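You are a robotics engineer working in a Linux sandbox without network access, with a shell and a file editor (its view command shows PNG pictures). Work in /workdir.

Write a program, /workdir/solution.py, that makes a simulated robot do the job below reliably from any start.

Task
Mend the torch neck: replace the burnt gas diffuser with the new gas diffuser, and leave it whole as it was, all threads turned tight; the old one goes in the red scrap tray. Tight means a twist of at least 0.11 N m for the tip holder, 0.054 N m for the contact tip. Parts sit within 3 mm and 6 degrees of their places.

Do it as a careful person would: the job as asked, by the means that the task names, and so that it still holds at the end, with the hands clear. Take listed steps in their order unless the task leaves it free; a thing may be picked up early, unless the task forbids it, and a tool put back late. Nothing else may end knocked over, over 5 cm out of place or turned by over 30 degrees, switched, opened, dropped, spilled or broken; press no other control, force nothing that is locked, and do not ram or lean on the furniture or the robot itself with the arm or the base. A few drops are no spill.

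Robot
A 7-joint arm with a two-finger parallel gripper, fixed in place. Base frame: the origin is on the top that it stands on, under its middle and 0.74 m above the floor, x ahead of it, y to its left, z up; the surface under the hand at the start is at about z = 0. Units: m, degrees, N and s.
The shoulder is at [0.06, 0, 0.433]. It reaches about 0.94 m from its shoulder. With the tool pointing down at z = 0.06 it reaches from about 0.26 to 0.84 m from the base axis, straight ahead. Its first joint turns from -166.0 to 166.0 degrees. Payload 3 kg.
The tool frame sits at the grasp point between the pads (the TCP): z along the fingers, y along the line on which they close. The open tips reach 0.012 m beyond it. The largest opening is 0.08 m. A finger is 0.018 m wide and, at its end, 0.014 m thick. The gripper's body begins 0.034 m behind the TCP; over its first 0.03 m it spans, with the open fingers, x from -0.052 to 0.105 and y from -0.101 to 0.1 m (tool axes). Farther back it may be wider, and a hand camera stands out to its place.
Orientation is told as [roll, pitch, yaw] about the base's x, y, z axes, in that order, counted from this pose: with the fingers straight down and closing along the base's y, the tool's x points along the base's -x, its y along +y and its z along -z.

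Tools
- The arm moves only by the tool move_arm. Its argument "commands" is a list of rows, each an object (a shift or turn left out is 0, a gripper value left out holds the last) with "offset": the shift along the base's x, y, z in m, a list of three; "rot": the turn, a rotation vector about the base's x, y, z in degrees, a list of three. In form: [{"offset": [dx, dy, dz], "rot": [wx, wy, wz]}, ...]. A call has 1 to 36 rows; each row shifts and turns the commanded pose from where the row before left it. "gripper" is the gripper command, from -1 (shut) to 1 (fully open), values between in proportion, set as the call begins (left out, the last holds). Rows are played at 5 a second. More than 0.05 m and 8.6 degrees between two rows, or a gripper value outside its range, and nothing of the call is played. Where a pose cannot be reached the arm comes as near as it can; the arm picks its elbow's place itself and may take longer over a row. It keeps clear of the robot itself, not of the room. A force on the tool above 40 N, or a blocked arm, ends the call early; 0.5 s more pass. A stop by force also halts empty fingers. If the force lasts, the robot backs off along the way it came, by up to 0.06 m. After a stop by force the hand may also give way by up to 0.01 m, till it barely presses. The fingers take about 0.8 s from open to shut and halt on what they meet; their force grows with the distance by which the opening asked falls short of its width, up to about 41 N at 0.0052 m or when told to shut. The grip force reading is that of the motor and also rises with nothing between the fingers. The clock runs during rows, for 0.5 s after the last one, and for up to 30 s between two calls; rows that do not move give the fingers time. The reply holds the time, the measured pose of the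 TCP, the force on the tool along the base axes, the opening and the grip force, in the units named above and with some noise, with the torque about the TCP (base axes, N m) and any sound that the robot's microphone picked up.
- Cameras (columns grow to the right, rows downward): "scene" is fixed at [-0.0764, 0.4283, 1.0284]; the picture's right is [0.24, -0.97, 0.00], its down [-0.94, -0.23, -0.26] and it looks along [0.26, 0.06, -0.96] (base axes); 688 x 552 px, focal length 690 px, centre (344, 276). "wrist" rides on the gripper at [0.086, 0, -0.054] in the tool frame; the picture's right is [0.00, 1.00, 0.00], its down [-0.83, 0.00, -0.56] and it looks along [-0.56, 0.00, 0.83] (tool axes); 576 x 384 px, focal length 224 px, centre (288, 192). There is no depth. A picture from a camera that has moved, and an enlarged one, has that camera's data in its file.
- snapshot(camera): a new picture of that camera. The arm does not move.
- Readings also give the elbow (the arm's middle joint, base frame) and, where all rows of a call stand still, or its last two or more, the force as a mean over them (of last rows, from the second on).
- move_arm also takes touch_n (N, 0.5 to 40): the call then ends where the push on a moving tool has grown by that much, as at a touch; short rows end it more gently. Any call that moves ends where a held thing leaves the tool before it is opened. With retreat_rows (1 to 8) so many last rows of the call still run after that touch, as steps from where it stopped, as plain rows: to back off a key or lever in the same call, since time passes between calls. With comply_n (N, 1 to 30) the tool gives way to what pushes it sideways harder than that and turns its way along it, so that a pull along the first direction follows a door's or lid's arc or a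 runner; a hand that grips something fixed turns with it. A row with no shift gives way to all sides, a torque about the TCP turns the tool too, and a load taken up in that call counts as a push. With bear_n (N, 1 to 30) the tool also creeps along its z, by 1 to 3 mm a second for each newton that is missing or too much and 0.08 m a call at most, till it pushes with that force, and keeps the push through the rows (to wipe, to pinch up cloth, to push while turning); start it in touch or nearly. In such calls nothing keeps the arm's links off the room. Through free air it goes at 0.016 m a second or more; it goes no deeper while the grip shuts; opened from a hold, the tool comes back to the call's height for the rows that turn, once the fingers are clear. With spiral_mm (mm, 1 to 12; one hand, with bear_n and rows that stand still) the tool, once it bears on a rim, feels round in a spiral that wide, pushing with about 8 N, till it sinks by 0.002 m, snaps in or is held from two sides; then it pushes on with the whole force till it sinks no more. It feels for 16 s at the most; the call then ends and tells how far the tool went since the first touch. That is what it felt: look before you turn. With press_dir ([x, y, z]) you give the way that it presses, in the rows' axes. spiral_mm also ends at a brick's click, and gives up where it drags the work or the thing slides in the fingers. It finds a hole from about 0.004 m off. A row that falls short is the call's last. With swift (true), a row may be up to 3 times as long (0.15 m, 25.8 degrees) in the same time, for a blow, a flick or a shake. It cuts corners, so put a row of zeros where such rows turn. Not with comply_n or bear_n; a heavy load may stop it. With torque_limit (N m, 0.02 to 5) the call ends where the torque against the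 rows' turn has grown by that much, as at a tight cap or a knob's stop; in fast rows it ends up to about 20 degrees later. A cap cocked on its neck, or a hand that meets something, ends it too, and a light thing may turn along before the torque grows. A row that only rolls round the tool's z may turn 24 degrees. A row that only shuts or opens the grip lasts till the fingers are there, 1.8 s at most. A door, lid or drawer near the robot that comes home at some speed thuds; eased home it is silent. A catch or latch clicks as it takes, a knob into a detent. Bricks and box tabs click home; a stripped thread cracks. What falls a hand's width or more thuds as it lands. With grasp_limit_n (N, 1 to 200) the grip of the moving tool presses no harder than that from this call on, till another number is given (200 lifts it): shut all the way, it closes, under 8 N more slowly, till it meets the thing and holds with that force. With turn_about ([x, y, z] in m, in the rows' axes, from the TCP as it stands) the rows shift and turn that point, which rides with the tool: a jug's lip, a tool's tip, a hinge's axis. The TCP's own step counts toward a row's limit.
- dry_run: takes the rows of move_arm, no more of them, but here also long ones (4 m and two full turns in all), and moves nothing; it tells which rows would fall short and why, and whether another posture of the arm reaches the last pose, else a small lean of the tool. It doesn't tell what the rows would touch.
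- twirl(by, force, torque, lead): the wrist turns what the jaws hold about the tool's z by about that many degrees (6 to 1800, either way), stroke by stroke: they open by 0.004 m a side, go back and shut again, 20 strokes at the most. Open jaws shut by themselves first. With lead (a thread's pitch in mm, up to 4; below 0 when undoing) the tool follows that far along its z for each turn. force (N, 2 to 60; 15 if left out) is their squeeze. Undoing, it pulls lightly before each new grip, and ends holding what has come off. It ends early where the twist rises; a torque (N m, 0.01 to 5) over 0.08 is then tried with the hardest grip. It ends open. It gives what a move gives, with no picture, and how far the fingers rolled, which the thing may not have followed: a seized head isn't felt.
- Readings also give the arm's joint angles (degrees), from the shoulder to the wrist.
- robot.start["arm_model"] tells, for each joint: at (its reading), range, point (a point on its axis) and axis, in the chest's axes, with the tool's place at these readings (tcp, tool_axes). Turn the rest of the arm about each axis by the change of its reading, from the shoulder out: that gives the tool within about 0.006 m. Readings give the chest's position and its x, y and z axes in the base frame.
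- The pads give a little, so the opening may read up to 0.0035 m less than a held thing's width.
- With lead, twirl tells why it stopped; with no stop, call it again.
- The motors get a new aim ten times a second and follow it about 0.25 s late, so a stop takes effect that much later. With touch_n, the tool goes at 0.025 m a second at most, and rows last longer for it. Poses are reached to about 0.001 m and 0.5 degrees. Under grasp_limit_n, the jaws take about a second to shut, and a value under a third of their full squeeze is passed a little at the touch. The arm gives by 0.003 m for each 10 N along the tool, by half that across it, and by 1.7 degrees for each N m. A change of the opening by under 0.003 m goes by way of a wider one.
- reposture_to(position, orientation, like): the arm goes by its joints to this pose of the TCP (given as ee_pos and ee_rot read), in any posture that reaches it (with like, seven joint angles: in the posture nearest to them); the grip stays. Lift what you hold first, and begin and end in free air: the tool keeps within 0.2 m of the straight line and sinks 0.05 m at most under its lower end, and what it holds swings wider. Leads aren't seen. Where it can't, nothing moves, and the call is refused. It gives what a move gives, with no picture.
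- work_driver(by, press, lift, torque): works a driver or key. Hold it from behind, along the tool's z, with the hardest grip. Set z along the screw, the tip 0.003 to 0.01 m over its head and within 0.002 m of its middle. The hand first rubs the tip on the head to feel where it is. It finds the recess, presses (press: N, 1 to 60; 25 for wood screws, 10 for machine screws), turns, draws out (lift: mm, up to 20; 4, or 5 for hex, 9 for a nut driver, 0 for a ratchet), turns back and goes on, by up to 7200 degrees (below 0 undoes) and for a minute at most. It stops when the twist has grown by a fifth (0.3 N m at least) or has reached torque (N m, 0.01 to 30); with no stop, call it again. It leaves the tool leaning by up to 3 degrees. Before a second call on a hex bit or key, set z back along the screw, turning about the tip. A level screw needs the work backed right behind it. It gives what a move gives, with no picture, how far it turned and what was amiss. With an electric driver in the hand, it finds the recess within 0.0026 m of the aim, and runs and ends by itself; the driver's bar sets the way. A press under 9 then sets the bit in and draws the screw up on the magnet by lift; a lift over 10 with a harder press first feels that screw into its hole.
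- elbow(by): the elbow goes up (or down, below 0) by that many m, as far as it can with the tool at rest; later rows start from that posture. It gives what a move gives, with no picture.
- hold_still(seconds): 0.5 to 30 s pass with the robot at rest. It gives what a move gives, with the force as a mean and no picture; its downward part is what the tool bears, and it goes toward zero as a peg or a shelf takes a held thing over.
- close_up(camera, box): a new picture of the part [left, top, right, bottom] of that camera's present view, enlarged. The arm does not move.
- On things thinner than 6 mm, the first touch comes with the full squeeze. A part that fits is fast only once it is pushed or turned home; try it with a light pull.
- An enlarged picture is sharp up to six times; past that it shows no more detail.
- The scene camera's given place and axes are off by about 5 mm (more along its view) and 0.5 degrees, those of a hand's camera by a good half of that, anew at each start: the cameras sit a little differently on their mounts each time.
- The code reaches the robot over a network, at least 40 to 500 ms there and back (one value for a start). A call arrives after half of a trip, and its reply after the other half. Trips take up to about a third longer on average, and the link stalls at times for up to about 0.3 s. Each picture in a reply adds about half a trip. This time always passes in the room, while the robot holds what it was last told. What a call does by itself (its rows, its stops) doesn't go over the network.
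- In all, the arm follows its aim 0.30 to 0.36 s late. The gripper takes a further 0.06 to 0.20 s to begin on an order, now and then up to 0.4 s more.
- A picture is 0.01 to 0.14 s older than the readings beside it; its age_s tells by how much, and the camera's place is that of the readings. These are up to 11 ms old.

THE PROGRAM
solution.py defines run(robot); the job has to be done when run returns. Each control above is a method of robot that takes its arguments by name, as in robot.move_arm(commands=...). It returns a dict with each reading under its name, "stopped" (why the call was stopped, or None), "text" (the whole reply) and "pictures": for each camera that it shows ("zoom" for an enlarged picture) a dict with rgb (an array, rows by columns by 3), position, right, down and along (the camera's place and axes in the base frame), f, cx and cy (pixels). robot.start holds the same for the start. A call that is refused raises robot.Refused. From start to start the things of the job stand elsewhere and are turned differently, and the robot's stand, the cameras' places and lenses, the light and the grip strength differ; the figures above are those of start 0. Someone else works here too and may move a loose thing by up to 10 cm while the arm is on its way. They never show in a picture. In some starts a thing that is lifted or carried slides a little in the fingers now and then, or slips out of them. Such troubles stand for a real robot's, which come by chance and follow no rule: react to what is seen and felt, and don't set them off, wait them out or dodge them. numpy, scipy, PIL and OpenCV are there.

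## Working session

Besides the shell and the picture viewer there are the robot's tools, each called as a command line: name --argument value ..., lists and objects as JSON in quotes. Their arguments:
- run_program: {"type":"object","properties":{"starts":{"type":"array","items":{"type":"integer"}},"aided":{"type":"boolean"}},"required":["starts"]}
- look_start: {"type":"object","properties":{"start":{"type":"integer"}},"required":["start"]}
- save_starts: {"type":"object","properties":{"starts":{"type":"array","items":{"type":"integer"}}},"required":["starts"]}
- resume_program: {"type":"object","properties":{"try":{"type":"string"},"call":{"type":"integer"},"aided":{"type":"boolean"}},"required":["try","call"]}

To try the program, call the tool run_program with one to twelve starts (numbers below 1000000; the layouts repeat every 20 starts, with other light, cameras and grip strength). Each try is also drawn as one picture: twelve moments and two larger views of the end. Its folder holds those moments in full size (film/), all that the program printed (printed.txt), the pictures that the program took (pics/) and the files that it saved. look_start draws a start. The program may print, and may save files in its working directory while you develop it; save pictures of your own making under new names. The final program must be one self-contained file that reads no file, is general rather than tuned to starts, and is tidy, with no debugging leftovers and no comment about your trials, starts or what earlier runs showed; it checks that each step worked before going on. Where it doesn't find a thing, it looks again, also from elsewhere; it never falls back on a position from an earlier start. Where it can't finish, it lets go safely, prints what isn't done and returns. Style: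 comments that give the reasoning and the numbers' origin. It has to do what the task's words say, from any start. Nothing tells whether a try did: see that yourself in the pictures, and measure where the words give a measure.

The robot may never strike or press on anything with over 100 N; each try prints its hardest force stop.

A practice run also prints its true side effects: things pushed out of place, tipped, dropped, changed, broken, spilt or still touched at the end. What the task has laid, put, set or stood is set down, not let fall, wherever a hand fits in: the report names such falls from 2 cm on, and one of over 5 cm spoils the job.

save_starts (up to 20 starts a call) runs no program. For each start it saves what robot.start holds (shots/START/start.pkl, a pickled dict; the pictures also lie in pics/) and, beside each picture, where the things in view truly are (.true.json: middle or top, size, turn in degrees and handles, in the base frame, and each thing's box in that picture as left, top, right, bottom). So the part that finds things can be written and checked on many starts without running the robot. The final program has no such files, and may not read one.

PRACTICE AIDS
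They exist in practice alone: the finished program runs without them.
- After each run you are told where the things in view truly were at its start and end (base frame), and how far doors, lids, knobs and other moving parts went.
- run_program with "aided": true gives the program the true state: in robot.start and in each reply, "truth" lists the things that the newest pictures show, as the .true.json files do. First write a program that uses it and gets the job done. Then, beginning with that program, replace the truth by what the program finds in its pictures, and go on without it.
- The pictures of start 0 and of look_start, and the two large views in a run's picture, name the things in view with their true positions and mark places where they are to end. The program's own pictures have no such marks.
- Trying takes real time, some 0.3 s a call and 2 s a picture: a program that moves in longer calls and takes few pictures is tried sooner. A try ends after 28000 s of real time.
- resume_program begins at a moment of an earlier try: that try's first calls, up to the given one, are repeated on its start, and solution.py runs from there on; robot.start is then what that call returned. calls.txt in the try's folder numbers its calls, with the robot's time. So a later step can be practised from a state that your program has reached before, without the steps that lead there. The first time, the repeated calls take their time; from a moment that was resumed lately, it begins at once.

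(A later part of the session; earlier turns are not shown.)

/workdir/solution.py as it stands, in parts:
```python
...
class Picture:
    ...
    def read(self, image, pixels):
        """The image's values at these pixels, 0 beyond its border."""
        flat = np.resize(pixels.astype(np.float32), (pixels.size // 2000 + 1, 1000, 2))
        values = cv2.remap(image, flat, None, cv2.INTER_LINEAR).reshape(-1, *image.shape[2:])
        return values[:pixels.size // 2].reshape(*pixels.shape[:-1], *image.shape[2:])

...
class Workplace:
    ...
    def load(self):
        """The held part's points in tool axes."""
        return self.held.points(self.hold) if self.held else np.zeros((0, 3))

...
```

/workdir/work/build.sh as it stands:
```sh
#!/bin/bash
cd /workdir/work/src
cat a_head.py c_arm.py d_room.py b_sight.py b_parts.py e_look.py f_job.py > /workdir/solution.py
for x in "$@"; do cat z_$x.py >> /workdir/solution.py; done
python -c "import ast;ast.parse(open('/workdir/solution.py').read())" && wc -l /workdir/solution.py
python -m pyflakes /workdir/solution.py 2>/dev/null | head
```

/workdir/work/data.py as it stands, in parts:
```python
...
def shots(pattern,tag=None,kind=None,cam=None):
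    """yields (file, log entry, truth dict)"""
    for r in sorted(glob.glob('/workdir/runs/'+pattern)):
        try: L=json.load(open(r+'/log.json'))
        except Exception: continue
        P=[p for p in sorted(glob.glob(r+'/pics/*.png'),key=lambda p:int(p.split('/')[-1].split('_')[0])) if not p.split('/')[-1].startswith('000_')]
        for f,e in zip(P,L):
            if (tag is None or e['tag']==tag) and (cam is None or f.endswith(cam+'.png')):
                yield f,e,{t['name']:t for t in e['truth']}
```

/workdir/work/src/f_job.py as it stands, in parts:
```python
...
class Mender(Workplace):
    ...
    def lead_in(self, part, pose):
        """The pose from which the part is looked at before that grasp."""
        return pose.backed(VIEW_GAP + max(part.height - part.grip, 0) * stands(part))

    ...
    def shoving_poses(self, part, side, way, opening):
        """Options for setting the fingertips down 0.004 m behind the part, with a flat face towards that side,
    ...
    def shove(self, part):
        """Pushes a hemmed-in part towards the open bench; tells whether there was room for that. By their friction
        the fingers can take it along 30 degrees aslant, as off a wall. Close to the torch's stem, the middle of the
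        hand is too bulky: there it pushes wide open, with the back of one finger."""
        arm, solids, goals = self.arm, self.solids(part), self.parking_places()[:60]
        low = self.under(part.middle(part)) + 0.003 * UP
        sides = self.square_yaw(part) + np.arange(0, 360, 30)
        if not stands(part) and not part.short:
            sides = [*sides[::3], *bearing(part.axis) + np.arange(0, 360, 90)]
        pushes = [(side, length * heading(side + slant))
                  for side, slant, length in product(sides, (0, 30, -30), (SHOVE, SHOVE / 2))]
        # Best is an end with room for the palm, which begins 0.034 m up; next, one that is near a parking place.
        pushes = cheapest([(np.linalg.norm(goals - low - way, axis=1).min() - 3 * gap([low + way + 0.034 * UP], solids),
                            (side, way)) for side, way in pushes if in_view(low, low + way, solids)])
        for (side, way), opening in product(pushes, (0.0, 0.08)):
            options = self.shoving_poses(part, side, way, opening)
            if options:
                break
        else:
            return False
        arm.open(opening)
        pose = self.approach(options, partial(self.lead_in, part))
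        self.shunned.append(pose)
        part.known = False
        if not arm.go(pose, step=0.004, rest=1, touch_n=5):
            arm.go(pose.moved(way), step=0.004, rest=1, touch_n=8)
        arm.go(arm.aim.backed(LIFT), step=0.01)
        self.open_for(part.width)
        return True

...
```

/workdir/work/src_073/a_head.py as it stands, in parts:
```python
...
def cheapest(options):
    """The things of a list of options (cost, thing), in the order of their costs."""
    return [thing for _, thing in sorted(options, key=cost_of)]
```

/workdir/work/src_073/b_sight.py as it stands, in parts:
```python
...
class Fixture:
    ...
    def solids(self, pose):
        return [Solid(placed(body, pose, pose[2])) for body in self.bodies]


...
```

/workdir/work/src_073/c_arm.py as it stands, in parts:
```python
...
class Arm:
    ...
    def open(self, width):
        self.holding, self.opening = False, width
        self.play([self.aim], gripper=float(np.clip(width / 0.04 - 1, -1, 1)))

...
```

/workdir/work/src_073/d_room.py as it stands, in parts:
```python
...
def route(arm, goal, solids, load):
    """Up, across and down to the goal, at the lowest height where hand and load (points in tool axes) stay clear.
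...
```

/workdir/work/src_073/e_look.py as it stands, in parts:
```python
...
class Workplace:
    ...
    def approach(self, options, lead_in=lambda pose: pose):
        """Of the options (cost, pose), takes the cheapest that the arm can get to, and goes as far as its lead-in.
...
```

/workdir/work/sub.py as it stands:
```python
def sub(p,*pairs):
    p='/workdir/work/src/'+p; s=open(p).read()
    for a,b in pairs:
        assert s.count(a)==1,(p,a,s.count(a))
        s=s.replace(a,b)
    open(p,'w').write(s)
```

```bash
cd /workdir/runs/077_start2; tail -40 trace.txt | cut -c1-260; tail -30 calls.txt | cut -c1-200
```

```text
[7 t=295.9 pic2] search:spatter ring
     seen spatter ring True [0.5604 0.2084 0.008 ]  err None S26 L43 S23 L40 S30 L33 S23 L48 tw57 b261?? S30 L67 tw59 b260? S26 L53 tw61 b261?? S16 L54 tw44 b61 S25 L41 S20 L37 S19 L44 S26 L41 S27 L50 tw63 b261?? S28 L65 tw54 b256? S26 L52 tw60 b261?? S16 L54 
[54 t=317.0 pic45] shove:spatter ring
[55 t=333.2 pic45] straighten
     elbow [-4.2, -40.0, 19.0, 152.3, 13.2, 66.8, -9.0]
   TROUBLE in shove the hand cannot get there []
[60 t=341.7 pic45] shove:spatter ring
[61 t=344.4 pic45] straighten
     elbow [-4.1, -40.0, 19.0, 152.3, 13.2, 66.8, -9.0]
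   TROUBLE in shove the hand cannot get there []
[66 t=350.7 pic45] shove:spatter ring
[67 t=353.3 pic45] straighten
     elbow [-3.7, -39.9, 18.6, 152.3, 12.9, 66.7, -8.7]
   TROUBLE in shove the hand cannot get there []
[72 t=359.6 pic45] shove:spatter ring
[73 t=362.1 pic45] straighten
     elbow [-3.7, -39.9, 18.6, 152.3, 12.9, 66.7, -8.7]
   TROUBLE in shove the hand cannot get there []
[78 t=368.4 pic45] shove:spatter ring
[79 t=370.9 pic45] straighten
     elbow [-3.6, -39.8, 18.5, 152.3, 12.8, 66.7, -8.6]
   TROUBLE in shove the hand cannot get there []
213 329.5 s close_up
214 333.2 s move_arm
215 333.6 s dry_run
216 336.1 s move_arm
217 339.1 s reposture_to
218 340.4 s elbow
219 341.7 s move_arm
220 344.4 s move_arm
221 344.8 s dry_run
222 346.8 s move_arm
223 348.1 s reposture_to
224 349.4 s elbow
225 350.7 s move_arm
226 353.3 s move_arm
227 353.7 s dry_run
228 355.8 s move_arm
229 357.1 s reposture_to
230 358.4 s elbow
231 359.6 s move_arm
232 362.1 s move_arm
233 362.5 s dry_run
234 364.6 s move_arm
235 365.8 s reposture_to
236 367.2 s elbow
237 368.4 s move_arm
238 370.9 s move_arm
239 371.3 s dry_run
240 373.4 s move_arm
241 374.6 s reposture_to
242 376.0 s elbow
```

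View /workdir/runs/077_start2/film.png

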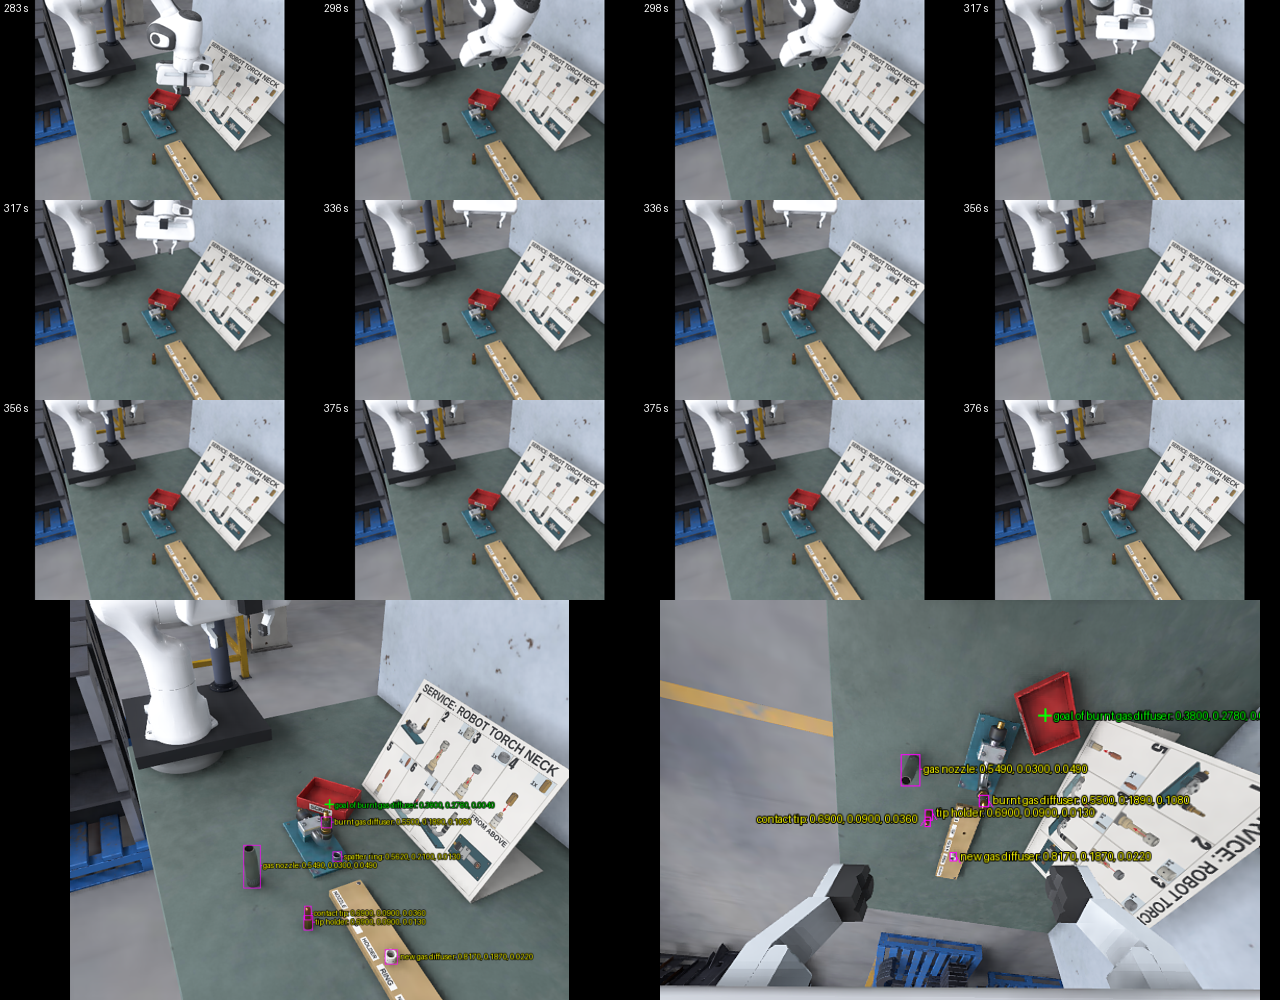

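```bash
cd /workdir/work && cat > e13.py <<'E'
from sub import sub
sub('f_job.py',
("""            options = self.shoving_poses(part, side, way, opening)
            if options:
                break
""","""            options = self.shoving_poses(part, side, way, opening)
            if options:
                arm.open(opening)
                if any(route(arm, self.lead_in(part, pose), self.solids(), self.load) for pose in cheapest(options)):
                    break
"""),
("""        arm.open(opening)
        pose = self.approach(options, partial(self.lead_in, part))
""","""        pose = self.approach(options, partial(self.lead_in, part))
"""))
E
python e13.py && ./build.sh dev resume
```

```text
1919 /workdir/solution.py
```

resume_program --try "073_start2" --call 158

```text
start 2: the program ran to its end; ended at 491 s after 228 calls; force stops 0; side effects: none; picture: runs/078_start2/film.png
truly, at the start (base frame, m): new gas diffuser middle [0.817, 0.187, 0.022], turned -7.0 degrees; gas nozzle middle [0.55, 0.19, 0.133], turned 0.0 degrees; red scrap tray top [0.38, 0.278, 0.004], turned 39.0 degrees
truly, at the end (base frame, m): new gas diffuser middle [0.817, 0.187, 0.022], turned -7.0 degrees; spatter ring middle [0.69, -0.071, 0.005], turned -63.0 degrees; gas nozzle middle [0.549, 0.03, 0.049], turned -42.0 degrees
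Trying again: there is no way to grip the spatter ring.
recovered
```

```bash
cd /workdir/work && ./build.sh && awk 'length>120' ../solution.py | head; grep -n -i -E 'truth|spy|say\(|open\(.*[\x27"]|pickle|imwrite|debug|TODO' ../solution.py | head; grep -n 'print(' ../solution.py; cp -r src src_079; cp ../solution.py solution_079.py; grep -n -A32 'def shove' ../solution.py
```

```text
1800 /workdir/solution.py
1273:        self.arm.open(width + 2 * JAW_PLAY)
1752:                print(f'Trying again: {trouble}.')
1785:                print(f'Cannot {name}: {failure}.')
1800:    print(f'Not done: {"; ".join(undone)}.' if undone else 'The torch is mended and the burnt diffuser is scrapped.')
1416:    def shove(self, part):
1417-        """Pushes a hemmed-in part towards the open bench; tells whether there was room for that. By their friction
1418-        the fingers can take it along 30 degrees aslant, as off a wall. Close to the torch's stem, the middle of the
1419-        hand is too bulky: there it pushes wide open, with the back of one finger."""
1420-        arm, solids, goals = self.arm, self.solids(part), self.parking_places()[:60]
1421-        low = self.under(part.middle(part)) + 0.003 * UP
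1422-        sides = self.square_yaw(part) + np.arange(0, 360, 30)
1423-        if not stands(part) and not part.short:
1424-            sides = [*sides[::3], *bearing(part.axis) + np.arange(0, 360, 90)]
1425-        pushes = [(side, length * heading(side + slant))
1426-                  for side, slant, length in product(sides, (0, 30, -30), (SHOVE, SHOVE / 2))]
1427-        # Best is an end with room for the palm, which begins 0.034 m up; next, one that is near a parking place.
1428-        pushes = cheapest([(np.linalg.norm(goals - low - way, axis=1).min() - 3 * gap([low + way + 0.034 * UP], solids),
1429-                            (side, way)) for side, way in pushes if in_view(low, low + way, solids)])
1430-        for (side, way), opening in product(pushes, (0.0, 0.08)):
1431-            options = self.shoving_poses(part, side, way, opening)
1432-            if options:
1433-                arm.open(opening)
1434-                if any(route(arm, self.lead_in(part, pose), self.solids(), self.load) for pose in cheapest(options)):
1435-                    break
1436-        else:
1437-            return False
1438-        pose = self.approach(options, partial(self.lead_in, part))
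1439-        self.shunned.append(pose)
1440-        part.known = False
1441-        if not arm.go(pose, step=0.004, rest=1, touch_n=5):
1442-            arm.go(pose.moved(way), step=0.004, rest=1, touch_n=8)
1443-        arm.go(arm.aim.backed(LIFT), step=0.01)
1444-        self.open_for(part.width)
1445-        return True
1446-
1447-    # ---- setting parts down
1448-
```

run_program --starts '[230,231,232,233,234,235,236,237,238,239]'

```text
start 230: the program ran to its end; ended at 648 s after 302 calls; force stops 1, the hardest at 40 N; side effects: none; picture: runs/079_start230/film.png
truly, at the start (base frame, m): new gas diffuser middle [0.804, 0.232, 0.022], turned -51.0 degrees; contact tip middle [0.5, 0.24, 0.161], turned 0.0 degrees; gas nozzle middle [0.5, 0.24, 0.133], turned 0.0 degrees; red scrap tray top [0.24, 0.282, 0.004], turned -13.0 degrees; scrap tray middle [0.24, 0.282, 0.015], turned -13.0 degrees
truly, at the end (base frame, m): contact tip middle [0.5, 0.24, 0.161], turned -166.0 degrees; gas nozzle middle [0.501, 0.24, 0.133], turned 1.0 degrees; burnt gas diffuser middle [0.241, 0.282, 0.012], turned -2.0 degrees; red scrap tray top [0.24, 0.282, 0.004], turned -13.0 degrees; leaflet middle [0.567, 0.482, 0.133], turned -7.0 degrees
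The torch is mended and the burnt diffuser is scrapped.

start 231: the program ran to its end; ended at 621 s after 292 calls; force stops 0; side effects: none; picture: runs/079_start231/film.png
truly, at the start (base frame, m): new gas diffuser middle [0.204, 0.309, 0.022], turned 162.0 degrees; contact tip middle [0.19, 0.45, 0.161], turned -90.0 degrees; gas nozzle middle [0.19, 0.45, 0.133], turned -90.0 degrees; red scrap tray top [0.17, 0.692, 0.004], turned -81.0 degrees
truly, at the end (base frame, m): contact tip middle [0.19, 0.45, 0.161], turned 17.0 degrees; gas nozzle middle [0.19, 0.45, 0.133], turned -90.0 degrees; burnt gas diffuser middle [0.17, 0.692, 0.012], turned -71.0 degrees; red scrap tray top [0.17, 0.692, 0.004], turned -81.0 degrees
The torch is mended and the burnt diffuser is scrapped.

start 232: the program ran to its end; ended at 600 s after 281 calls; force stops 0; side effects: none; picture: runs/079_start232/film.png
truly, at the start (base frame, m): new gas diffuser middle [0.316, 0.31, 0.008], turned 99.0 degrees; gas nozzle middle [0.24, 0.45, 0.133], turned -90.0 degrees; red scrap tray top [0.174, 0.666, 0.004], turned -96.0 degrees
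truly, at the end (base frame, m): contact tip middle [0.24, 0.45, 0.161], turned 123.0 degrees; gas nozzle middle [0.24, 0.45, 0.133], turned -90.0 degrees; burnt gas diffuser middle [0.176, 0.667, 0.012], turned -70.0 degrees; red scrap tray top [0.174, 0.666, 0.004], turned -96.0 degrees; leaflet middle [0.508, 0.494, 0.133], turned -110.0 degrees
The torch is mended and the burnt diffuser is scrapped.

start 233: the program ran to its end; ended at 583 s after 299 calls; force stops 0; side effects: none; picture: runs/079_start233/film.png
truly, at the start (base frame, m): new gas diffuser middle [0.321, 0.309, 0.008], turned 162.0 degrees; contact tip middle [0.55, 0.21, 0.161], turned 180.0 degrees; gas nozzle middle [0.55, 0.21, 0.133], turned 180.0 degrees; red scrap tray top [0.809, 0.308, 0.004], turned -159.0 degrees; leaflet middle [0.665, -0.069, 0.133], turned -164.0 degrees
truly, at the end (base frame, m): contact tip middle [0.55, 0.21, 0.161], turned 41.0 degrees; gas nozzle middle [0.55, 0.21, 0.133], turned 178.0 degrees; burnt gas diffuser middle [0.814, 0.309, 0.012], turned 177.0 degrees; red scrap tray top [0.809, 0.308, 0.004], turned -159.0 degrees
Trying again: the spatter ring is not where it was.
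The torch is mended and the burnt diffuser is scrapped.

start 234: the program ran to its end; ended at 534 s after 287 calls; force stops 0; side effects: none; picture: runs/079_start234/film.png
truly, at the start (base frame, m): new gas diffuser middle [0.287, 0.358, 0.008], turned -120.0 degrees; contact tip middle [0.19, 0.55, 0.161], turned -90.0 degrees; gas nozzle middle [0.19, 0.55, 0.133], turned -90.0 degrees; red scrap tray top [0.196, 0.803, 0.004], turned -69.0 degrees; leaflet middle [0.44, 0.579, 0.133], turned -85.0 degrees
truly, at the end (base frame, m): contact tip middle [0.19, 0.55, 0.161], turned 146.0 degrees; gas nozzle middle [0.19, 0.551, 0.133], turned -93.0 degrees; burnt gas diffuser middle [0.198, 0.805, 0.012], turned -70.0 degrees; red scrap tray top [0.196, 0.803, 0.004], turned -69.0 degrees; leaflet middle [0.44, 0.579, 0.133], turned -85.0 degrees
The torch is mended and the burnt diffuser is scrapped.

start 235: the program ran to its end; ended at 547 s after 287 calls; force stops 0; side effects: none; picture: runs/079_start235/film.png
truly, at the start (base frame, m): new gas diffuser middle [0.27, 0.17, 0.008], turned -29.0 degrees; gas nozzle middle [0.19, 0.55, 0.133], turned -90.0 degrees; red scrap tray top [0.152, 0.786, 0.004], turned -113.0 degrees
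truly, at the end (base frame, m): contact tip middle [0.19, 0.55, 0.161], turned 142.0 degrees; gas nozzle middle [0.191, 0.55, 0.133], turned -90.0 degrees; burnt gas diffuser middle [0.153, 0.784, 0.012], turned -101.0 degrees; red scrap tray top [0.152, 0.786, 0.004], turned -113.0 degrees
The torch is mended and the burnt diffuser is scrapped.

start 236: the program ran to its end; ended at 505 s after 284 calls; force stops 1, the hardest at 40 N; side effects: none; picture: runs/079_start236/film.png
truly, at the start (base frame, m): new gas diffuser middle [0.397, 0.058, 0.008], turned 103.0 degrees; contact tip middle [0.523, 0.255, 0.161], turned -135.0 degrees; gas nozzle middle [0.523, 0.255, 0.133], turned -135.0 degrees; red scrap tray top [0.663, 0.466, 0.004], turned -158.0 degrees
truly, at the end (base frame, m): contact tip middle [0.523, 0.255, 0.161], turned 148.0 degrees; gas nozzle middle [0.523, 0.255, 0.133], turned -138.0 degrees; burnt gas diffuser middle [0.664, 0.463, 0.012], turned -119.0 degrees; red scrap tray top [0.664, 0.466, 0.004], turned -158.0 degrees
The torch is mended and the burnt diffuser is scrapped.

start 237: the program ran to its end; ended at 628 s after 283 calls; force stops 0; side effects: none; picture: runs/079_start237/film.png
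truly, at the start (base frame, m): new gas diffuser middle [0.26, 0.272, 0.022], turned -49.0 degrees; contact tip middle [0.24, 0.4, 0.161], turned -90.0 degrees; gas nozzle middle [0.24, 0.4, 0.133], turned -90.0 degrees; red scrap tray top [0.286, 0.679, 0.004], turned -51.0 degrees
truly, at the end (base frame, m): contact tip middle [0.24, 0.4, 0.161], turned 149.0 degrees; gas nozzle middle [0.24, 0.4, 0.133], turned -89.0 degrees; burnt gas diffuser middle [0.287, 0.683, 0.012], turned -89.0 degrees; red scrap tray top [0.286, 0.679, 0.004], turned -51.0 degrees
The torch is mended and the burnt diffuser is scrapped.

start 238: the program ran to its end; ended at 535 s after 321 calls; force stops 1, the hardest at 40 N; side effects: none; picture: runs/079_start238/film.png
truly, at the start (base frame, m): new gas diffuser middle [0.409, 0.232, 0.022], turned 0.0 degrees; contact tip middle [0.55, 0.21, 0.161], turned -180.0 degrees; gas nozzle middle [0.55, 0.21, 0.133], turned -180.0 degrees; red scrap tray top [0.815, 0.226, 0.004], turned 143.0 degrees; leaflet middle [0.548, -0.052, 0.133], turned -163.0 degrees
truly, at the end (base frame, m): contact tip middle [0.55, 0.21, 0.161], turned 32.0 degrees; gas nozzle middle [0.55, 0.21, 0.133], turned 178.0 degrees; burnt gas diffuser middle [0.815, 0.226, 0.012], turned 159.0 degrees; red scrap tray top [0.815, 0.226, 0.004], turned 143.0 degrees; leaflet middle [0.548, -0.052, 0.133], turned -163.0 degrees
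The torch is mended and the burnt diffuser is scrapped.

start 239: the program ran to its end; ended at 543 s after 293 calls; force stops 0; side effects: none; picture: runs/079_start239/film.png
truly, at the start (base frame, m): new gas diffuser middle [0.41, 0.17, 0.008], turned 40.0 degrees; contact tip middle [0.453, 0.325, 0.161], turned -135.0 degrees; gas nozzle middle [0.453, 0.325, 0.133], turned -135.0 degrees; red scrap tray top [0.608, 0.54, 0.004], turned -127.0 degrees
truly, at the end (base frame, m): contact tip middle [0.453, 0.325, 0.161], turned 105.0 degrees; gas nozzle middle [0.453, 0.326, 0.133], turned -135.0 degrees; burnt gas diffuser middle [0.609, 0.539, 0.012], turned -115.0 degrees; red scrap tray top [0.609, 0.54, 0.004], turned -127.0 degrees
Trying again: the new diffuser is not where it was.
The torch is mended and the burnt diffuser is scrapped.
```

```bash
cd /workdir; cmp solution.py work/solution_079.py && cmp solution.py runs/079_start230/solution.py && echo same; ls runs | tail -12; python - <<'E'
import json
for s in (230,236,238):
    L=json.load(open(f'/workdir/runs/079_start{s}/log.json'))
    print(s,type(L), (list(L.keys()) if isinstance(L,dict) else len(L)))
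E
```

```text
same
077_start2
078_start2
079_start230
079_start231
079_start232
079_start233
079_start234
079_start235
079_start236
079_start237
079_start238
079_start239Traceback (most recent call last):
  File "<stdin>", line 3, in <module>
FileNotFoundError: [Errno 2] No such file or directory: '/workdir/runs/079_start230/log.json'
```

View /workdir/runs/079_start238/film.png

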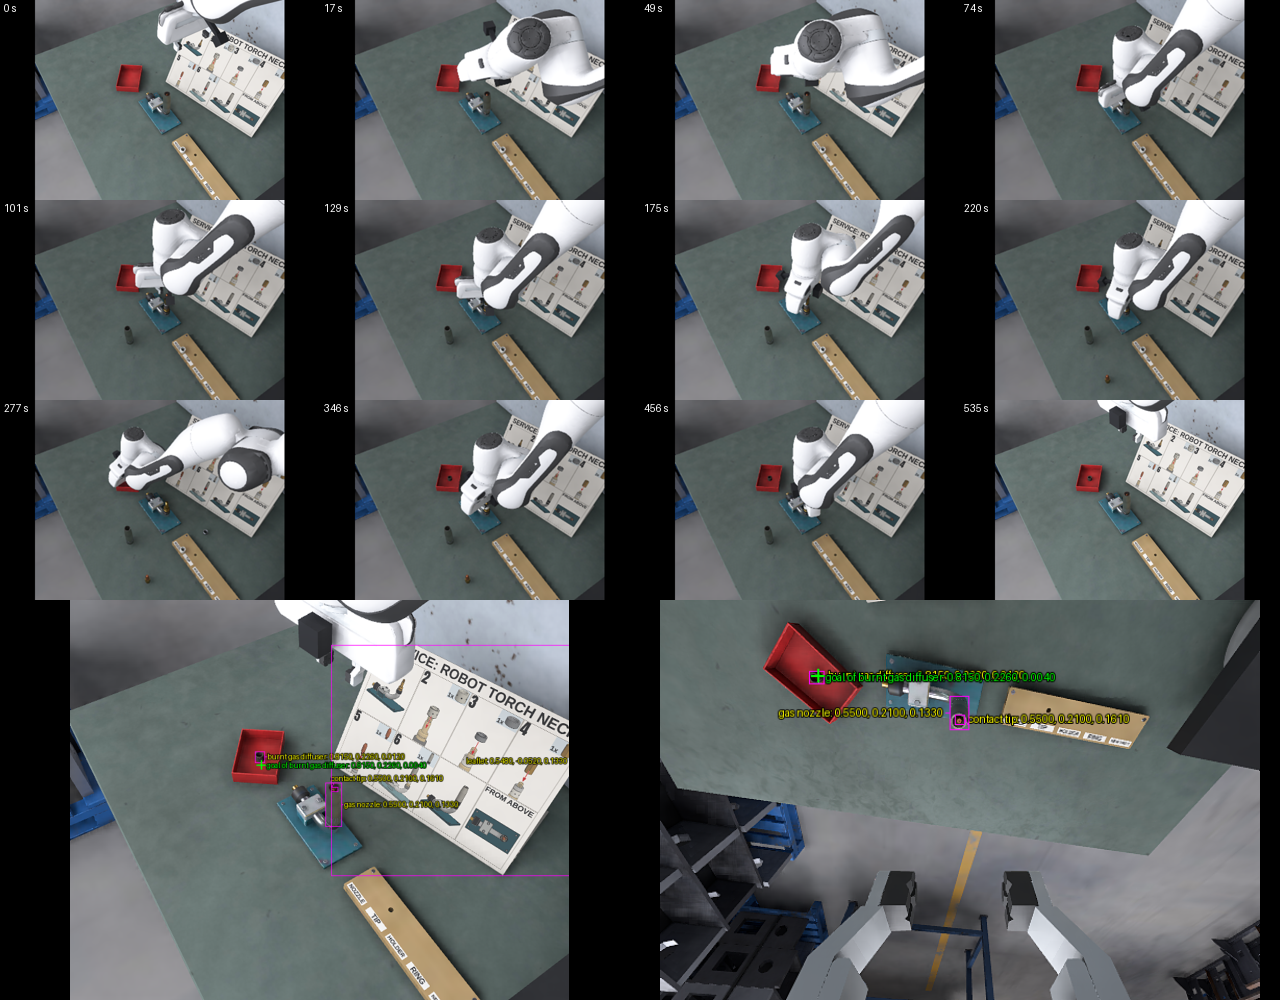

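run_program --starts '[240,241,242,243,244,245,246,247,248,249]'

```text
start 240: the program ran to its end; ended at 554 s after 285 calls; force stops 0; side effects: none; picture: runs/080_start240/film.png
truly, at the start (base frame, m): new gas diffuser middle [0.211, 0.432, 0.022], turned -36.0 degrees; contact tip middle [0.19, 0.55, 0.161], turned -90.0 degrees; gas nozzle middle [0.19, 0.55, 0.133], turned -90.0 degrees; red scrap tray top [0.075, 0.715, 0.004], turned -106.0 degrees
truly, at the end (base frame, m): contact tip middle [0.19, 0.55, 0.161], turned 123.0 degrees; gas nozzle middle [0.19, 0.55, 0.133], turned -90.0 degrees; burnt gas diffuser middle [0.077, 0.716, 0.012], turned -130.0 degrees; red scrap tray top [0.075, 0.715, 0.004], turned -106.0 degrees
The torch is mended and the burnt diffuser is scrapped.

start 241: the program ran to its end; ended at 552 s after 312 calls; force stops 0; side effects: none; picture: runs/080_start241/film.png
truly, at the start (base frame, m): new gas diffuser middle [0.34, 0.217, 0.008], turned -54.0 degrees; contact tip middle [0.24, 0.5, 0.161], turned -90.0 degrees; gas nozzle middle [0.24, 0.5, 0.133], turned -90.0 degrees; red scrap tray top [0.162, 0.722, 0.004], turned -75.0 degrees
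truly, at the end (base frame, m): contact tip middle [0.24, 0.5, 0.161], turned 98.0 degrees; gas nozzle middle [0.241, 0.5, 0.133], turned -90.0 degrees; burnt gas diffuser middle [0.16, 0.722, 0.012], turned -69.0 degrees; red scrap tray top [0.162, 0.722, 0.004], turned -75.0 degrees
Trying again: the spatter ring is not where it was.
The torch is mended and the burnt diffuser is scrapped.

start 242: the program ran to its end; ended at 557 s after 303 calls; force stops 2, the hardest at 40 N; side effects: none; picture: runs/080_start242/film.png
truly, at the start (base frame, m): new gas diffuser middle [0.817, 0.187, 0.022], turned -7.0 degrees; contact tip middle [0.55, 0.19, 0.161], turned 0.0 degrees; gas nozzle middle [0.55, 0.19, 0.133], turned 0.0 degrees; red scrap tray top [0.38, 0.278, 0.004], turned 39.0 degrees; scrap tray middle [0.38, 0.278, 0.015], turned 39.0 degrees; leaflet middle [0.558, 0.486, 0.133], turned 1.0 degrees
truly, at the end (base frame, m): contact tip middle [0.55, 0.19, 0.161], turned -151.0 degrees; gas nozzle middle [0.55, 0.19, 0.133], turned -1.0 degrees; burnt gas diffuser middle [0.38, 0.278, 0.012], turned -20.0 degrees; red scrap tray top [0.38, 0.278, 0.004], turned 39.0 degrees
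The torch is mended and the burnt diffuser is scrapped.

start 243: the program ran to its end; ended at 885 s after 450 calls; force stops 0; side effects: none; picture: runs/080_start243/film.png
truly, at the start (base frame, m): new gas diffuser middle [0.26, 0.357, 0.008], turned -111.0 degrees; contact tip middle [0.19, 0.45, 0.161], turned -90.0 degrees; gas nozzle middle [0.19, 0.45, 0.133], turned -90.0 degrees; red scrap tray top [0.249, 0.681, 0.004], turned -55.0 degrees
truly, at the end (base frame, m): contact tip middle [0.19, 0.45, 0.161], turned -163.0 degrees; gas nozzle middle [0.19, 0.451, 0.133], turned -115.0 degrees; burnt gas diffuser middle [0.25, 0.683, 0.012], turned -88.0 degrees; red scrap tray top [0.249, 0.681, 0.004], turned -55.0 degrees
Trying again: it slipped out of the fingers.
Trying again: it slipped out of the fingers.
Trying again: it slipped out of the fingers.
Trying again: it slipped out of the fingers.
Trying again: the arm fell short.
The torch is mended and the burnt diffuser is scrapped.

start 244: the program ran to its end; ended at 591 s after 307 calls; force stops 0; side effects: none; picture: runs/080_start244/film.png
truly, at the start (base frame, m): new gas diffuser middle [0.184, 0.366, 0.008], turned -53.0 degrees; contact tip middle [0.24, 0.5, 0.161], turned -90.0 degrees; gas nozzle middle [0.24, 0.5, 0.133], turned -90.0 degrees; red scrap tray top [0.138, 0.629, 0.004], turned -97.0 degrees; leaflet middle [0.566, 0.553, 0.133], turned -72.0 degrees
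truly, at the end (base frame, m): contact tip middle [0.24, 0.5, 0.161], turned 164.0 degrees; gas nozzle middle [0.24, 0.501, 0.133], turned -90.0 degrees; burnt gas diffuser middle [0.139, 0.631, 0.012], turned -90.0 degrees; red scrap tray top [0.138, 0.629, 0.004], turned -97.0 degrees
Trying again: it slipped out of the fingers.
The torch is mended and the burnt diffuser is scrapped.

start 245: the program ran to its end; ended at 844 s after 488 calls; force stops 0; side effects: none; picture: runs/080_start245/film.png
truly, at the start (base frame, m): new gas diffuser middle [0.347, 0.147, 0.008], turned -20.0 degrees; contact tip middle [0.24, 0.4, 0.161], turned -90.0 degrees; gas nozzle middle [0.24, 0.4, 0.133], turned -90.0 degrees; red scrap tray top [0.15, 0.565, 0.004], turned -119.0 degrees
truly, at the end (base frame, m): contact tip middle [0.24, 0.4, 0.161], turned -113.0 degrees; gas nozzle middle [0.24, 0.4, 0.133], turned -115.0 degrees; burnt gas diffuser middle [0.153, 0.567, 0.012], turned -106.0 degrees; red scrap tray top [0.15, 0.565, 0.004], turned -119.0 degrees; leaflet middle [0.448, 0.533, 0.133], turned -94.0 degrees
Trying again: it slipped out of the fingers.
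Trying again: the spatter ring is not where it was.
Trying again: it slipped out of the fingers.
Trying again: the tip holder has slid in the fingers.
Trying again: it slipped out of the fingers.
Trying again: the nozzle has slid in the fingers.
The torch is mended and the burnt diffuser is scrapped.

start 246: the program ran to its end; ended at 551 s after 282 calls; force stops 0; side effects: none; picture: runs/080_start246/film.png
truly, at the start (base frame, m): new gas diffuser middle [0.098, 0.32, 0.008], turned 176.0 degrees; contact tip middle [0.19, 0.4, 0.161], turned -90.0 degrees; gas nozzle middle [0.19, 0.4, 0.133], turned -90.0 degrees; red scrap tray top [0.226, 0.663, 0.004], turned -91.0 degrees
truly, at the end (base frame, m): contact tip middle [0.19, 0.4, 0.161], turned 144.0 degrees; gas nozzle middle [0.19, 0.4, 0.133], turned -90.0 degrees; burnt gas diffuser middle [0.227, 0.664, 0.012], turned -94.0 degrees; red scrap tray top [0.226, 0.663, 0.004], turned -91.0 degrees; leaflet middle [0.409, 0.531, 0.133], turned -96.0 degrees
The torch is mended and the burnt diffuser is scrapped.

start 247: the program ran to its end; ended at 578 s after 281 calls; force stops 2, the hardest at 40 N; side effects: none; picture: runs/080_start247/film.png
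truly, at the start (base frame, m): new gas diffuser middle [0.311, 0.308, 0.008], turned -133.0 degrees; gas nozzle middle [0.24, 0.5, 0.133], turned -90.0 degrees; red scrap tray top [0.198, 0.765, 0.004], turned -73.0 degrees
truly, at the end (base frame, m): contact tip middle [0.24, 0.5, 0.161], turned 149.0 degrees; gas nozzle middle [0.24, 0.501, 0.133], turned -90.0 degrees; burnt gas diffuser middle [0.197, 0.765, 0.012], turned -91.0 degrees; red scrap tray top [0.198, 0.765, 0.004], turned -73.0 degrees; leaflet middle [0.459, 0.561, 0.133], turned -96.0 degrees
The torch is mended and the burnt diffuser is scrapped.

start 248: the program ran to its end; ended at 518 s after 284 calls; force stops 0; side effects: none; picture: runs/080_start248/film.png
truly, at the start (base frame, m): new gas diffuser middle [0.0, 0.455, 0.008], turned 132.0 degrees; contact tip middle [0.09, 0.55, 0.161], turned -90.0 degrees; gas nozzle middle [0.09, 0.55, 0.133], turned -90.0 degrees; red scrap tray top [-0.007, 0.809, 0.004], turned -73.0 degrees
truly, at the end (base frame, m): contact tip middle [0.09, 0.55, 0.161], turned -23.0 degrees; gas nozzle middle [0.09, 0.55, 0.133], turned -90.0 degrees; burnt gas diffuser middle [-0.008, 0.805, 0.012], turned 170.0 degrees; red scrap tray top [-0.007, 0.809, 0.004], turned -73.0 degrees; leaflet middle [0.361, 0.5, 0.133], turned -108.0 degrees
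The torch is mended and the burnt diffuser is scrapped.

start 249: the program ran to its end; ended at 552 s after 318 calls; force stops 0; side effects: none; picture: runs/080_start249/film.png
truly, at the start (base frame, m): new gas diffuser middle [0.103, -0.236, 0.008], turned -95.0 degrees; contact tip middle [0.5, -0.24, 0.161], turned -180.0 degrees; gas nozzle middle [0.5, -0.24, 0.133], turned -180.0 degrees; red scrap tray top [0.755, -0.219, 0.004], turned -170.0 degrees
truly, at the end (base frame, m): contact tip middle [0.5, -0.24, 0.161], turned 133.0 degrees; gas nozzle middle [0.501, -0.24, 0.133], turned 180.0 degrees; burnt gas diffuser middle [0.758, -0.219, 0.012], turned 180.0 degrees; red scrap tray top [0.755, -0.219, 0.004], turned -170.0 degrees
The torch is mended and the burnt diffuser is scrapped.
```

```bash
cd /workdir/runs; ls 080_start243; ls 080_start243/pics | wc -l; ls 080_start243/pics | tail -12; tail -32 080_start240/calls.txt; ls 080_start240/pics | tail -24; cat 080_start240/pics/$(ls 080_start240/pics | grep json | tail -1) | head -30
```

```text
calls.txt
film
film.png
pics
printed.txt
solution.py
208
474_zoom.json
474_zoom.png
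480_wrist.json
480_wrist.png
481_zoom.json
481_zoom.png
490_wrist.json
490_wrist.png
499_wrist.json
499_wrist.png
500_zoom.json
500_zoom.png
254 493.2 s move_arm
255 495.0 s move_arm
256 496.6 s move_arm
257 497.8 s move_arm
258 499.1 s move_arm
259 500.4 s move_arm
260 502.1 s move_arm
261 503.7 s move_arm
262 503.9 s dry_run
263 506.7 s move_arm
264 506.9 s snapshot
265 507.1 s close_up
266 508.8 s move_arm
267 509.8 s move_arm
268 514.0 s move_arm
269 515.8 s move_arm
270 517.4 s move_arm
271 519.2 s move_arm
272 519.4 s dry_run
273 524.8 s move_arm
274 525.0 s snapshot
275 533.4 s move_arm
276 540.9 s move_arm
277 544.3 s move_arm
278 545.5 s move_arm
279 547.5 s move_arm
280 547.7 s dry_run
281 549.7 s move_arm
282 549.9 s snapshot
283 550.1 s close_up
284 550.5 s dry_run
285 553.5 s move_arm
226_wrist.json
226_wrist.png
227_zoom.json
227_zoom.png
231_wrist.json
231_wrist.png
232_zoom.json
232_zoom.png
242_wrist.json
242_wrist.png
291_wrist.json
291_wrist.png
292_zoom.json
292_zoom.png
307_wrist.json
307_wrist.png
308_zoom.json
308_zoom.png
318_wrist.json
318_wrist.png
327_wrist.json
327_wrist.png
328_zoom.json
328_zoom.png
{"position": [0.2634, 0.508, 0.2793], "right": [-0.4907, -0.8713, -0.0032], "down": [-0.7191, 0.4029, 0.5662], "along": [-0.4921, 0.2802, -0.8243], "f": 572.1, "cx": 288.0, "cy": 220.2, "age_s": 0.039}
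```

View /workdir/runs/080_start243/film.png

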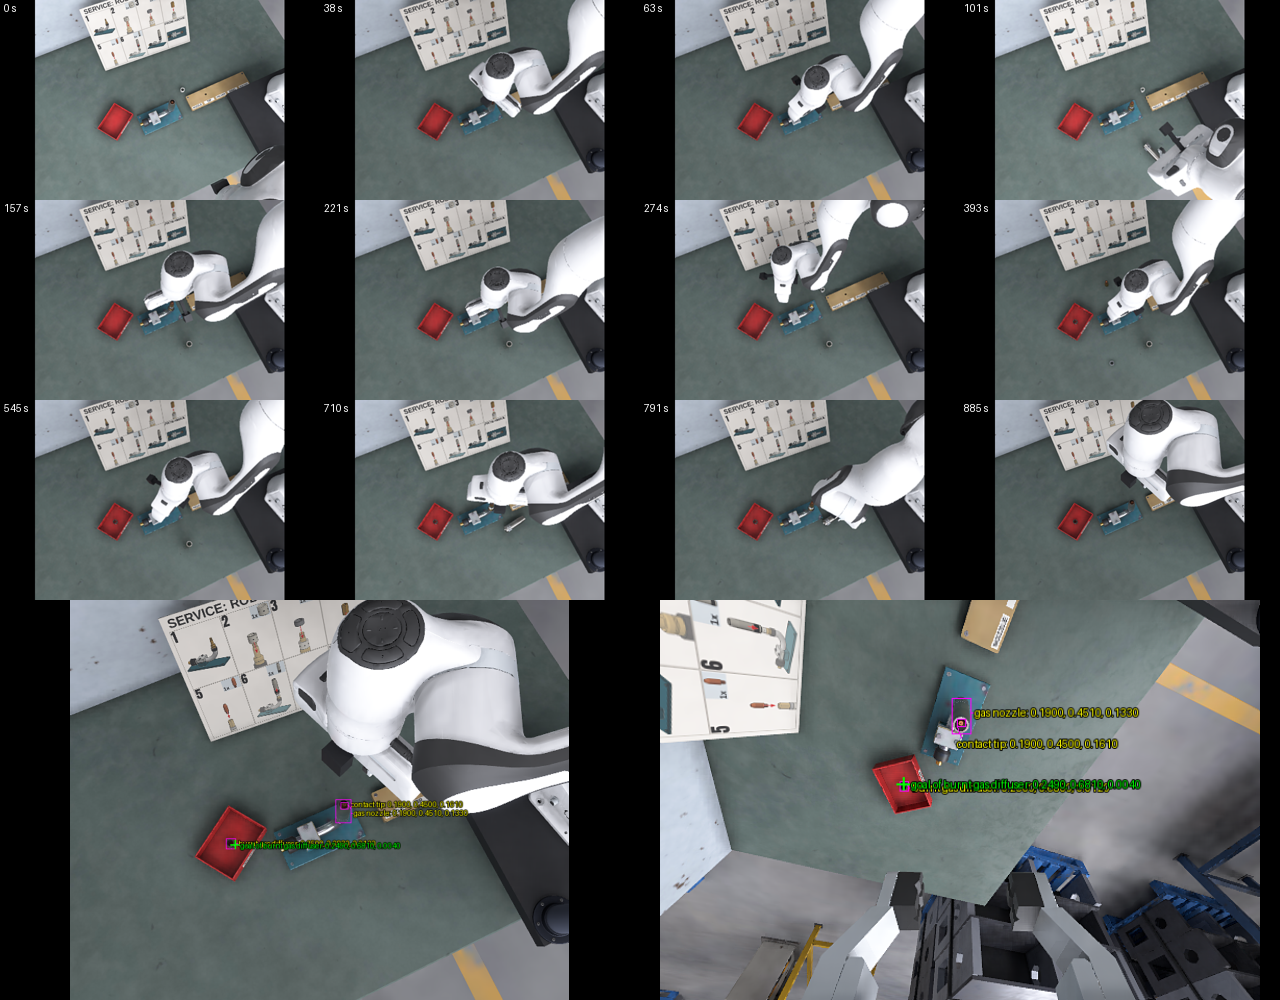

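```bash
cd /workdir/runs; python - <<'E'
import glob,os,cv2,numpy as np
tiles=[]
for s in range(230,250):
    d=glob.glob(f'0[78][09]_start{s}')[0]
    z=sorted(glob.glob(d+'/pics/*_zoom.png')); n=[int(os.path.basename(f).split('_')[0]) for f in z]
    allp=sorted(int(os.path.basename(f).split('_')[0]) for f in glob.glob(d+'/pics/*.png'))
    after=[b for a,b in zip(allp,allp[1:]) if b-a>40][-1]
    f=z[[i for i,k in enumerate(n) if k>=after][0]]
    im=cv2.imread(f); h,w=im.shape[:2]; im=cv2.resize(im[:,w//4:3*w//4],(190,380),interpolation=cv2.INTER_AREA)
    cv2.putText(im,str(s),(4,20),0,.7,(0,255,255),2); tiles.append(im)
cv2.imwrite('/workdir/work/stack_080.png',np.vstack([np.hstack(tiles[:10]),np.hstack(tiles[10:])]))
E
for s in 242 247; do grep -n -i -E 'force|stop' 080_start$s/calls.txt 080_start$s/printed.txt | head -5; done; cd /workdir; cmp solution.py runs/080_start249/solution.py && echo unchanged; python -m pyflakes solution.py
```

```text
unchanged
python3.13: No module named pyflakes
```

View /workdir/work/stack_080.png

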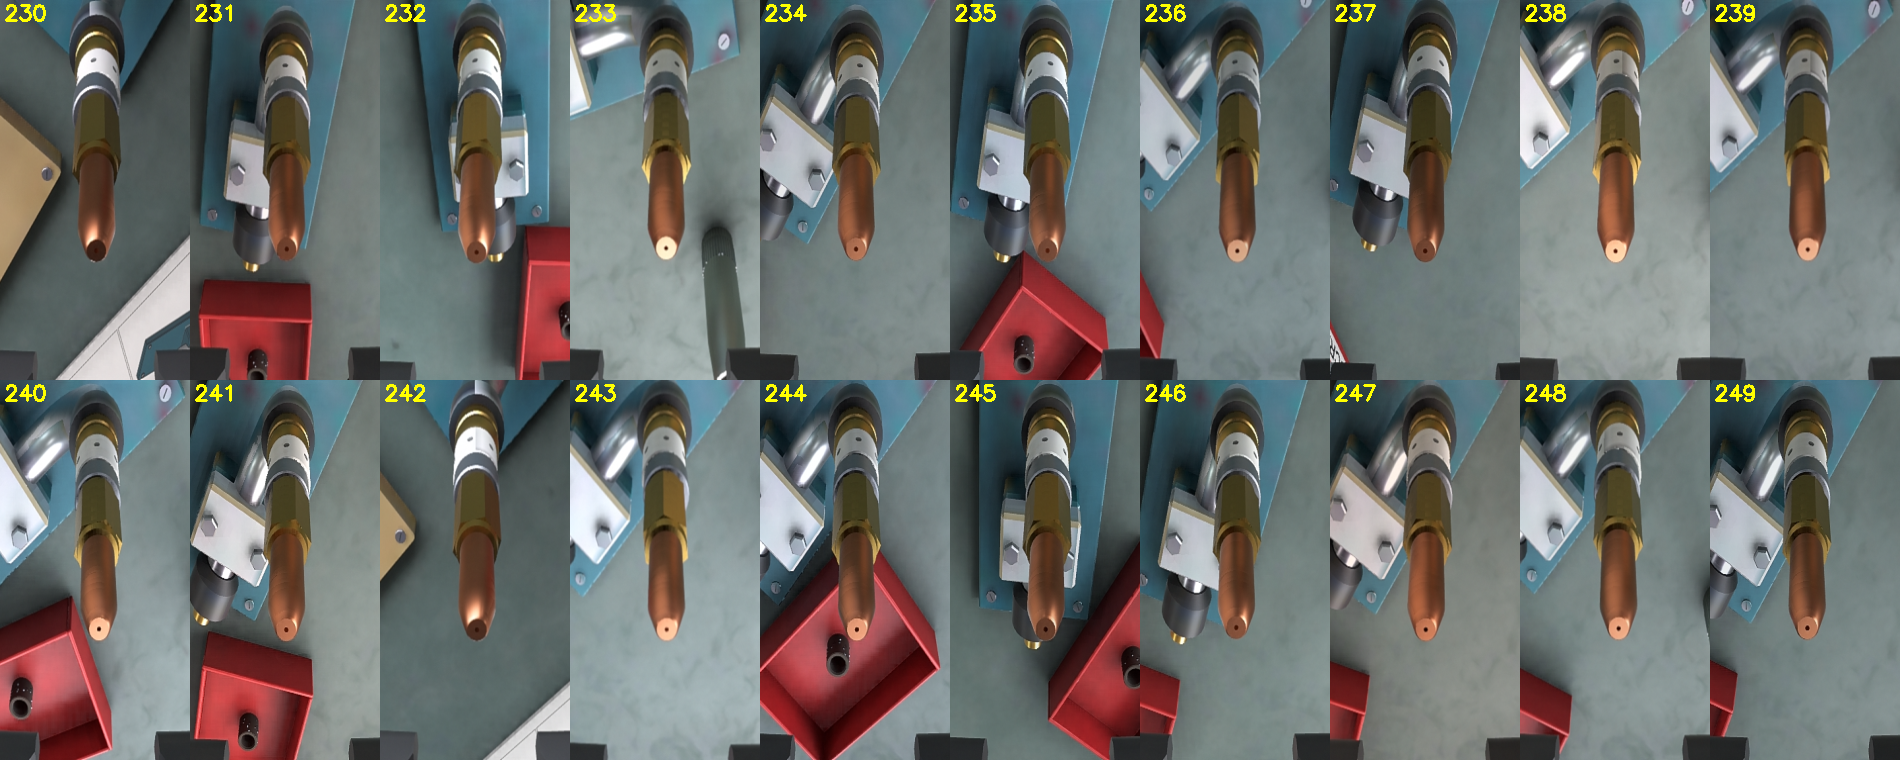

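```bash
cd /workdir; python - <<'E'
import ast,builtins,symtable,re
src=open('solution.py').read(); tree=ast.parse(src)
top=symtable.symtable(src,'solution.py','exec')
defined={s.get_name() for s in top.get_symbols() if s.is_assigned() or s.is_imported() or s.is_namespace()}
def walk(t):
    yield t
    for c in t.get_children(): yield from walk(c)
glob={s.get_name() for t in walk(top) for s in t.get_symbols() if s.is_global() and s.is_referenced()}
print('undefined:',glob-defined-set(dir(builtins)))
loads={n.id for n in ast.walk(tree) if isinstance(n,ast.Name) and isinstance(n.ctx,ast.Load)}
print('unused globals:',defined-loads)
attrs={n.attr for n in ast.walk(tree) if isinstance(n,ast.Attribute) and isinstance(n.ctx,ast.Load)}
meths={f.name for c in tree.body if isinstance(c,ast.ClassDef) for f in c.body if isinstance(f,ast.FunctionDef)}
stored={n.attr for n in ast.walk(tree) if isinstance(n,ast.Attribute) and isinstance(n.ctx,ast.Store)}
print('unused methods/attrs:',(meths|stored)-attrs)
own={n.attr for n in ast.walk(tree) if isinstance(n,ast.Attribute) and isinstance(n.value,ast.Name) and n.value.id in('self','arm','part')}
print('unknown attrs:',own-meths-stored)
for f in ast.walk(tree):
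    if isinstance(f,ast.FunctionDef):
        st={n.id for n in ast.walk(f) if isinstance(n,ast.Name) and isinstance(n.ctx,ast.Store)}
        ld={n.id for n in ast.walk(f) if isinstance(n,ast.Name) and isinstance(n.ctx,ast.Load)}
        if st-ld-{'_'}: print('unused local',f.name,st-ld-{'_'})
E
grep -c 'slipped out' runs/0{79,80}_start*/printed.txt | grep -v ':0'; grep -h 'Trying' runs/0{79,80}_start*/printed.txt | sort | uniq -c
```

```text
undefined: set()
unused globals: {'run', 'PLATE'}
unused methods/attrs: set()
unknown attrs: {'yaw', 'pitch', '_replace', 'roll'}
runs/080_start243/printed.txt:4
runs/080_start244/printed.txt:1
runs/080_start245/printed.txt:3
      8 Trying again: it slipped out of the fingers.
      1 Trying again: the arm fell short.
      1 Trying again: the new diffuser is not where it was.
      1 Trying again: the nozzle has slid in the fingers.
      3 Trying again: the spatter ring is not where it was.
      1 Trying again: the tip holder has slid in the fingers.
```

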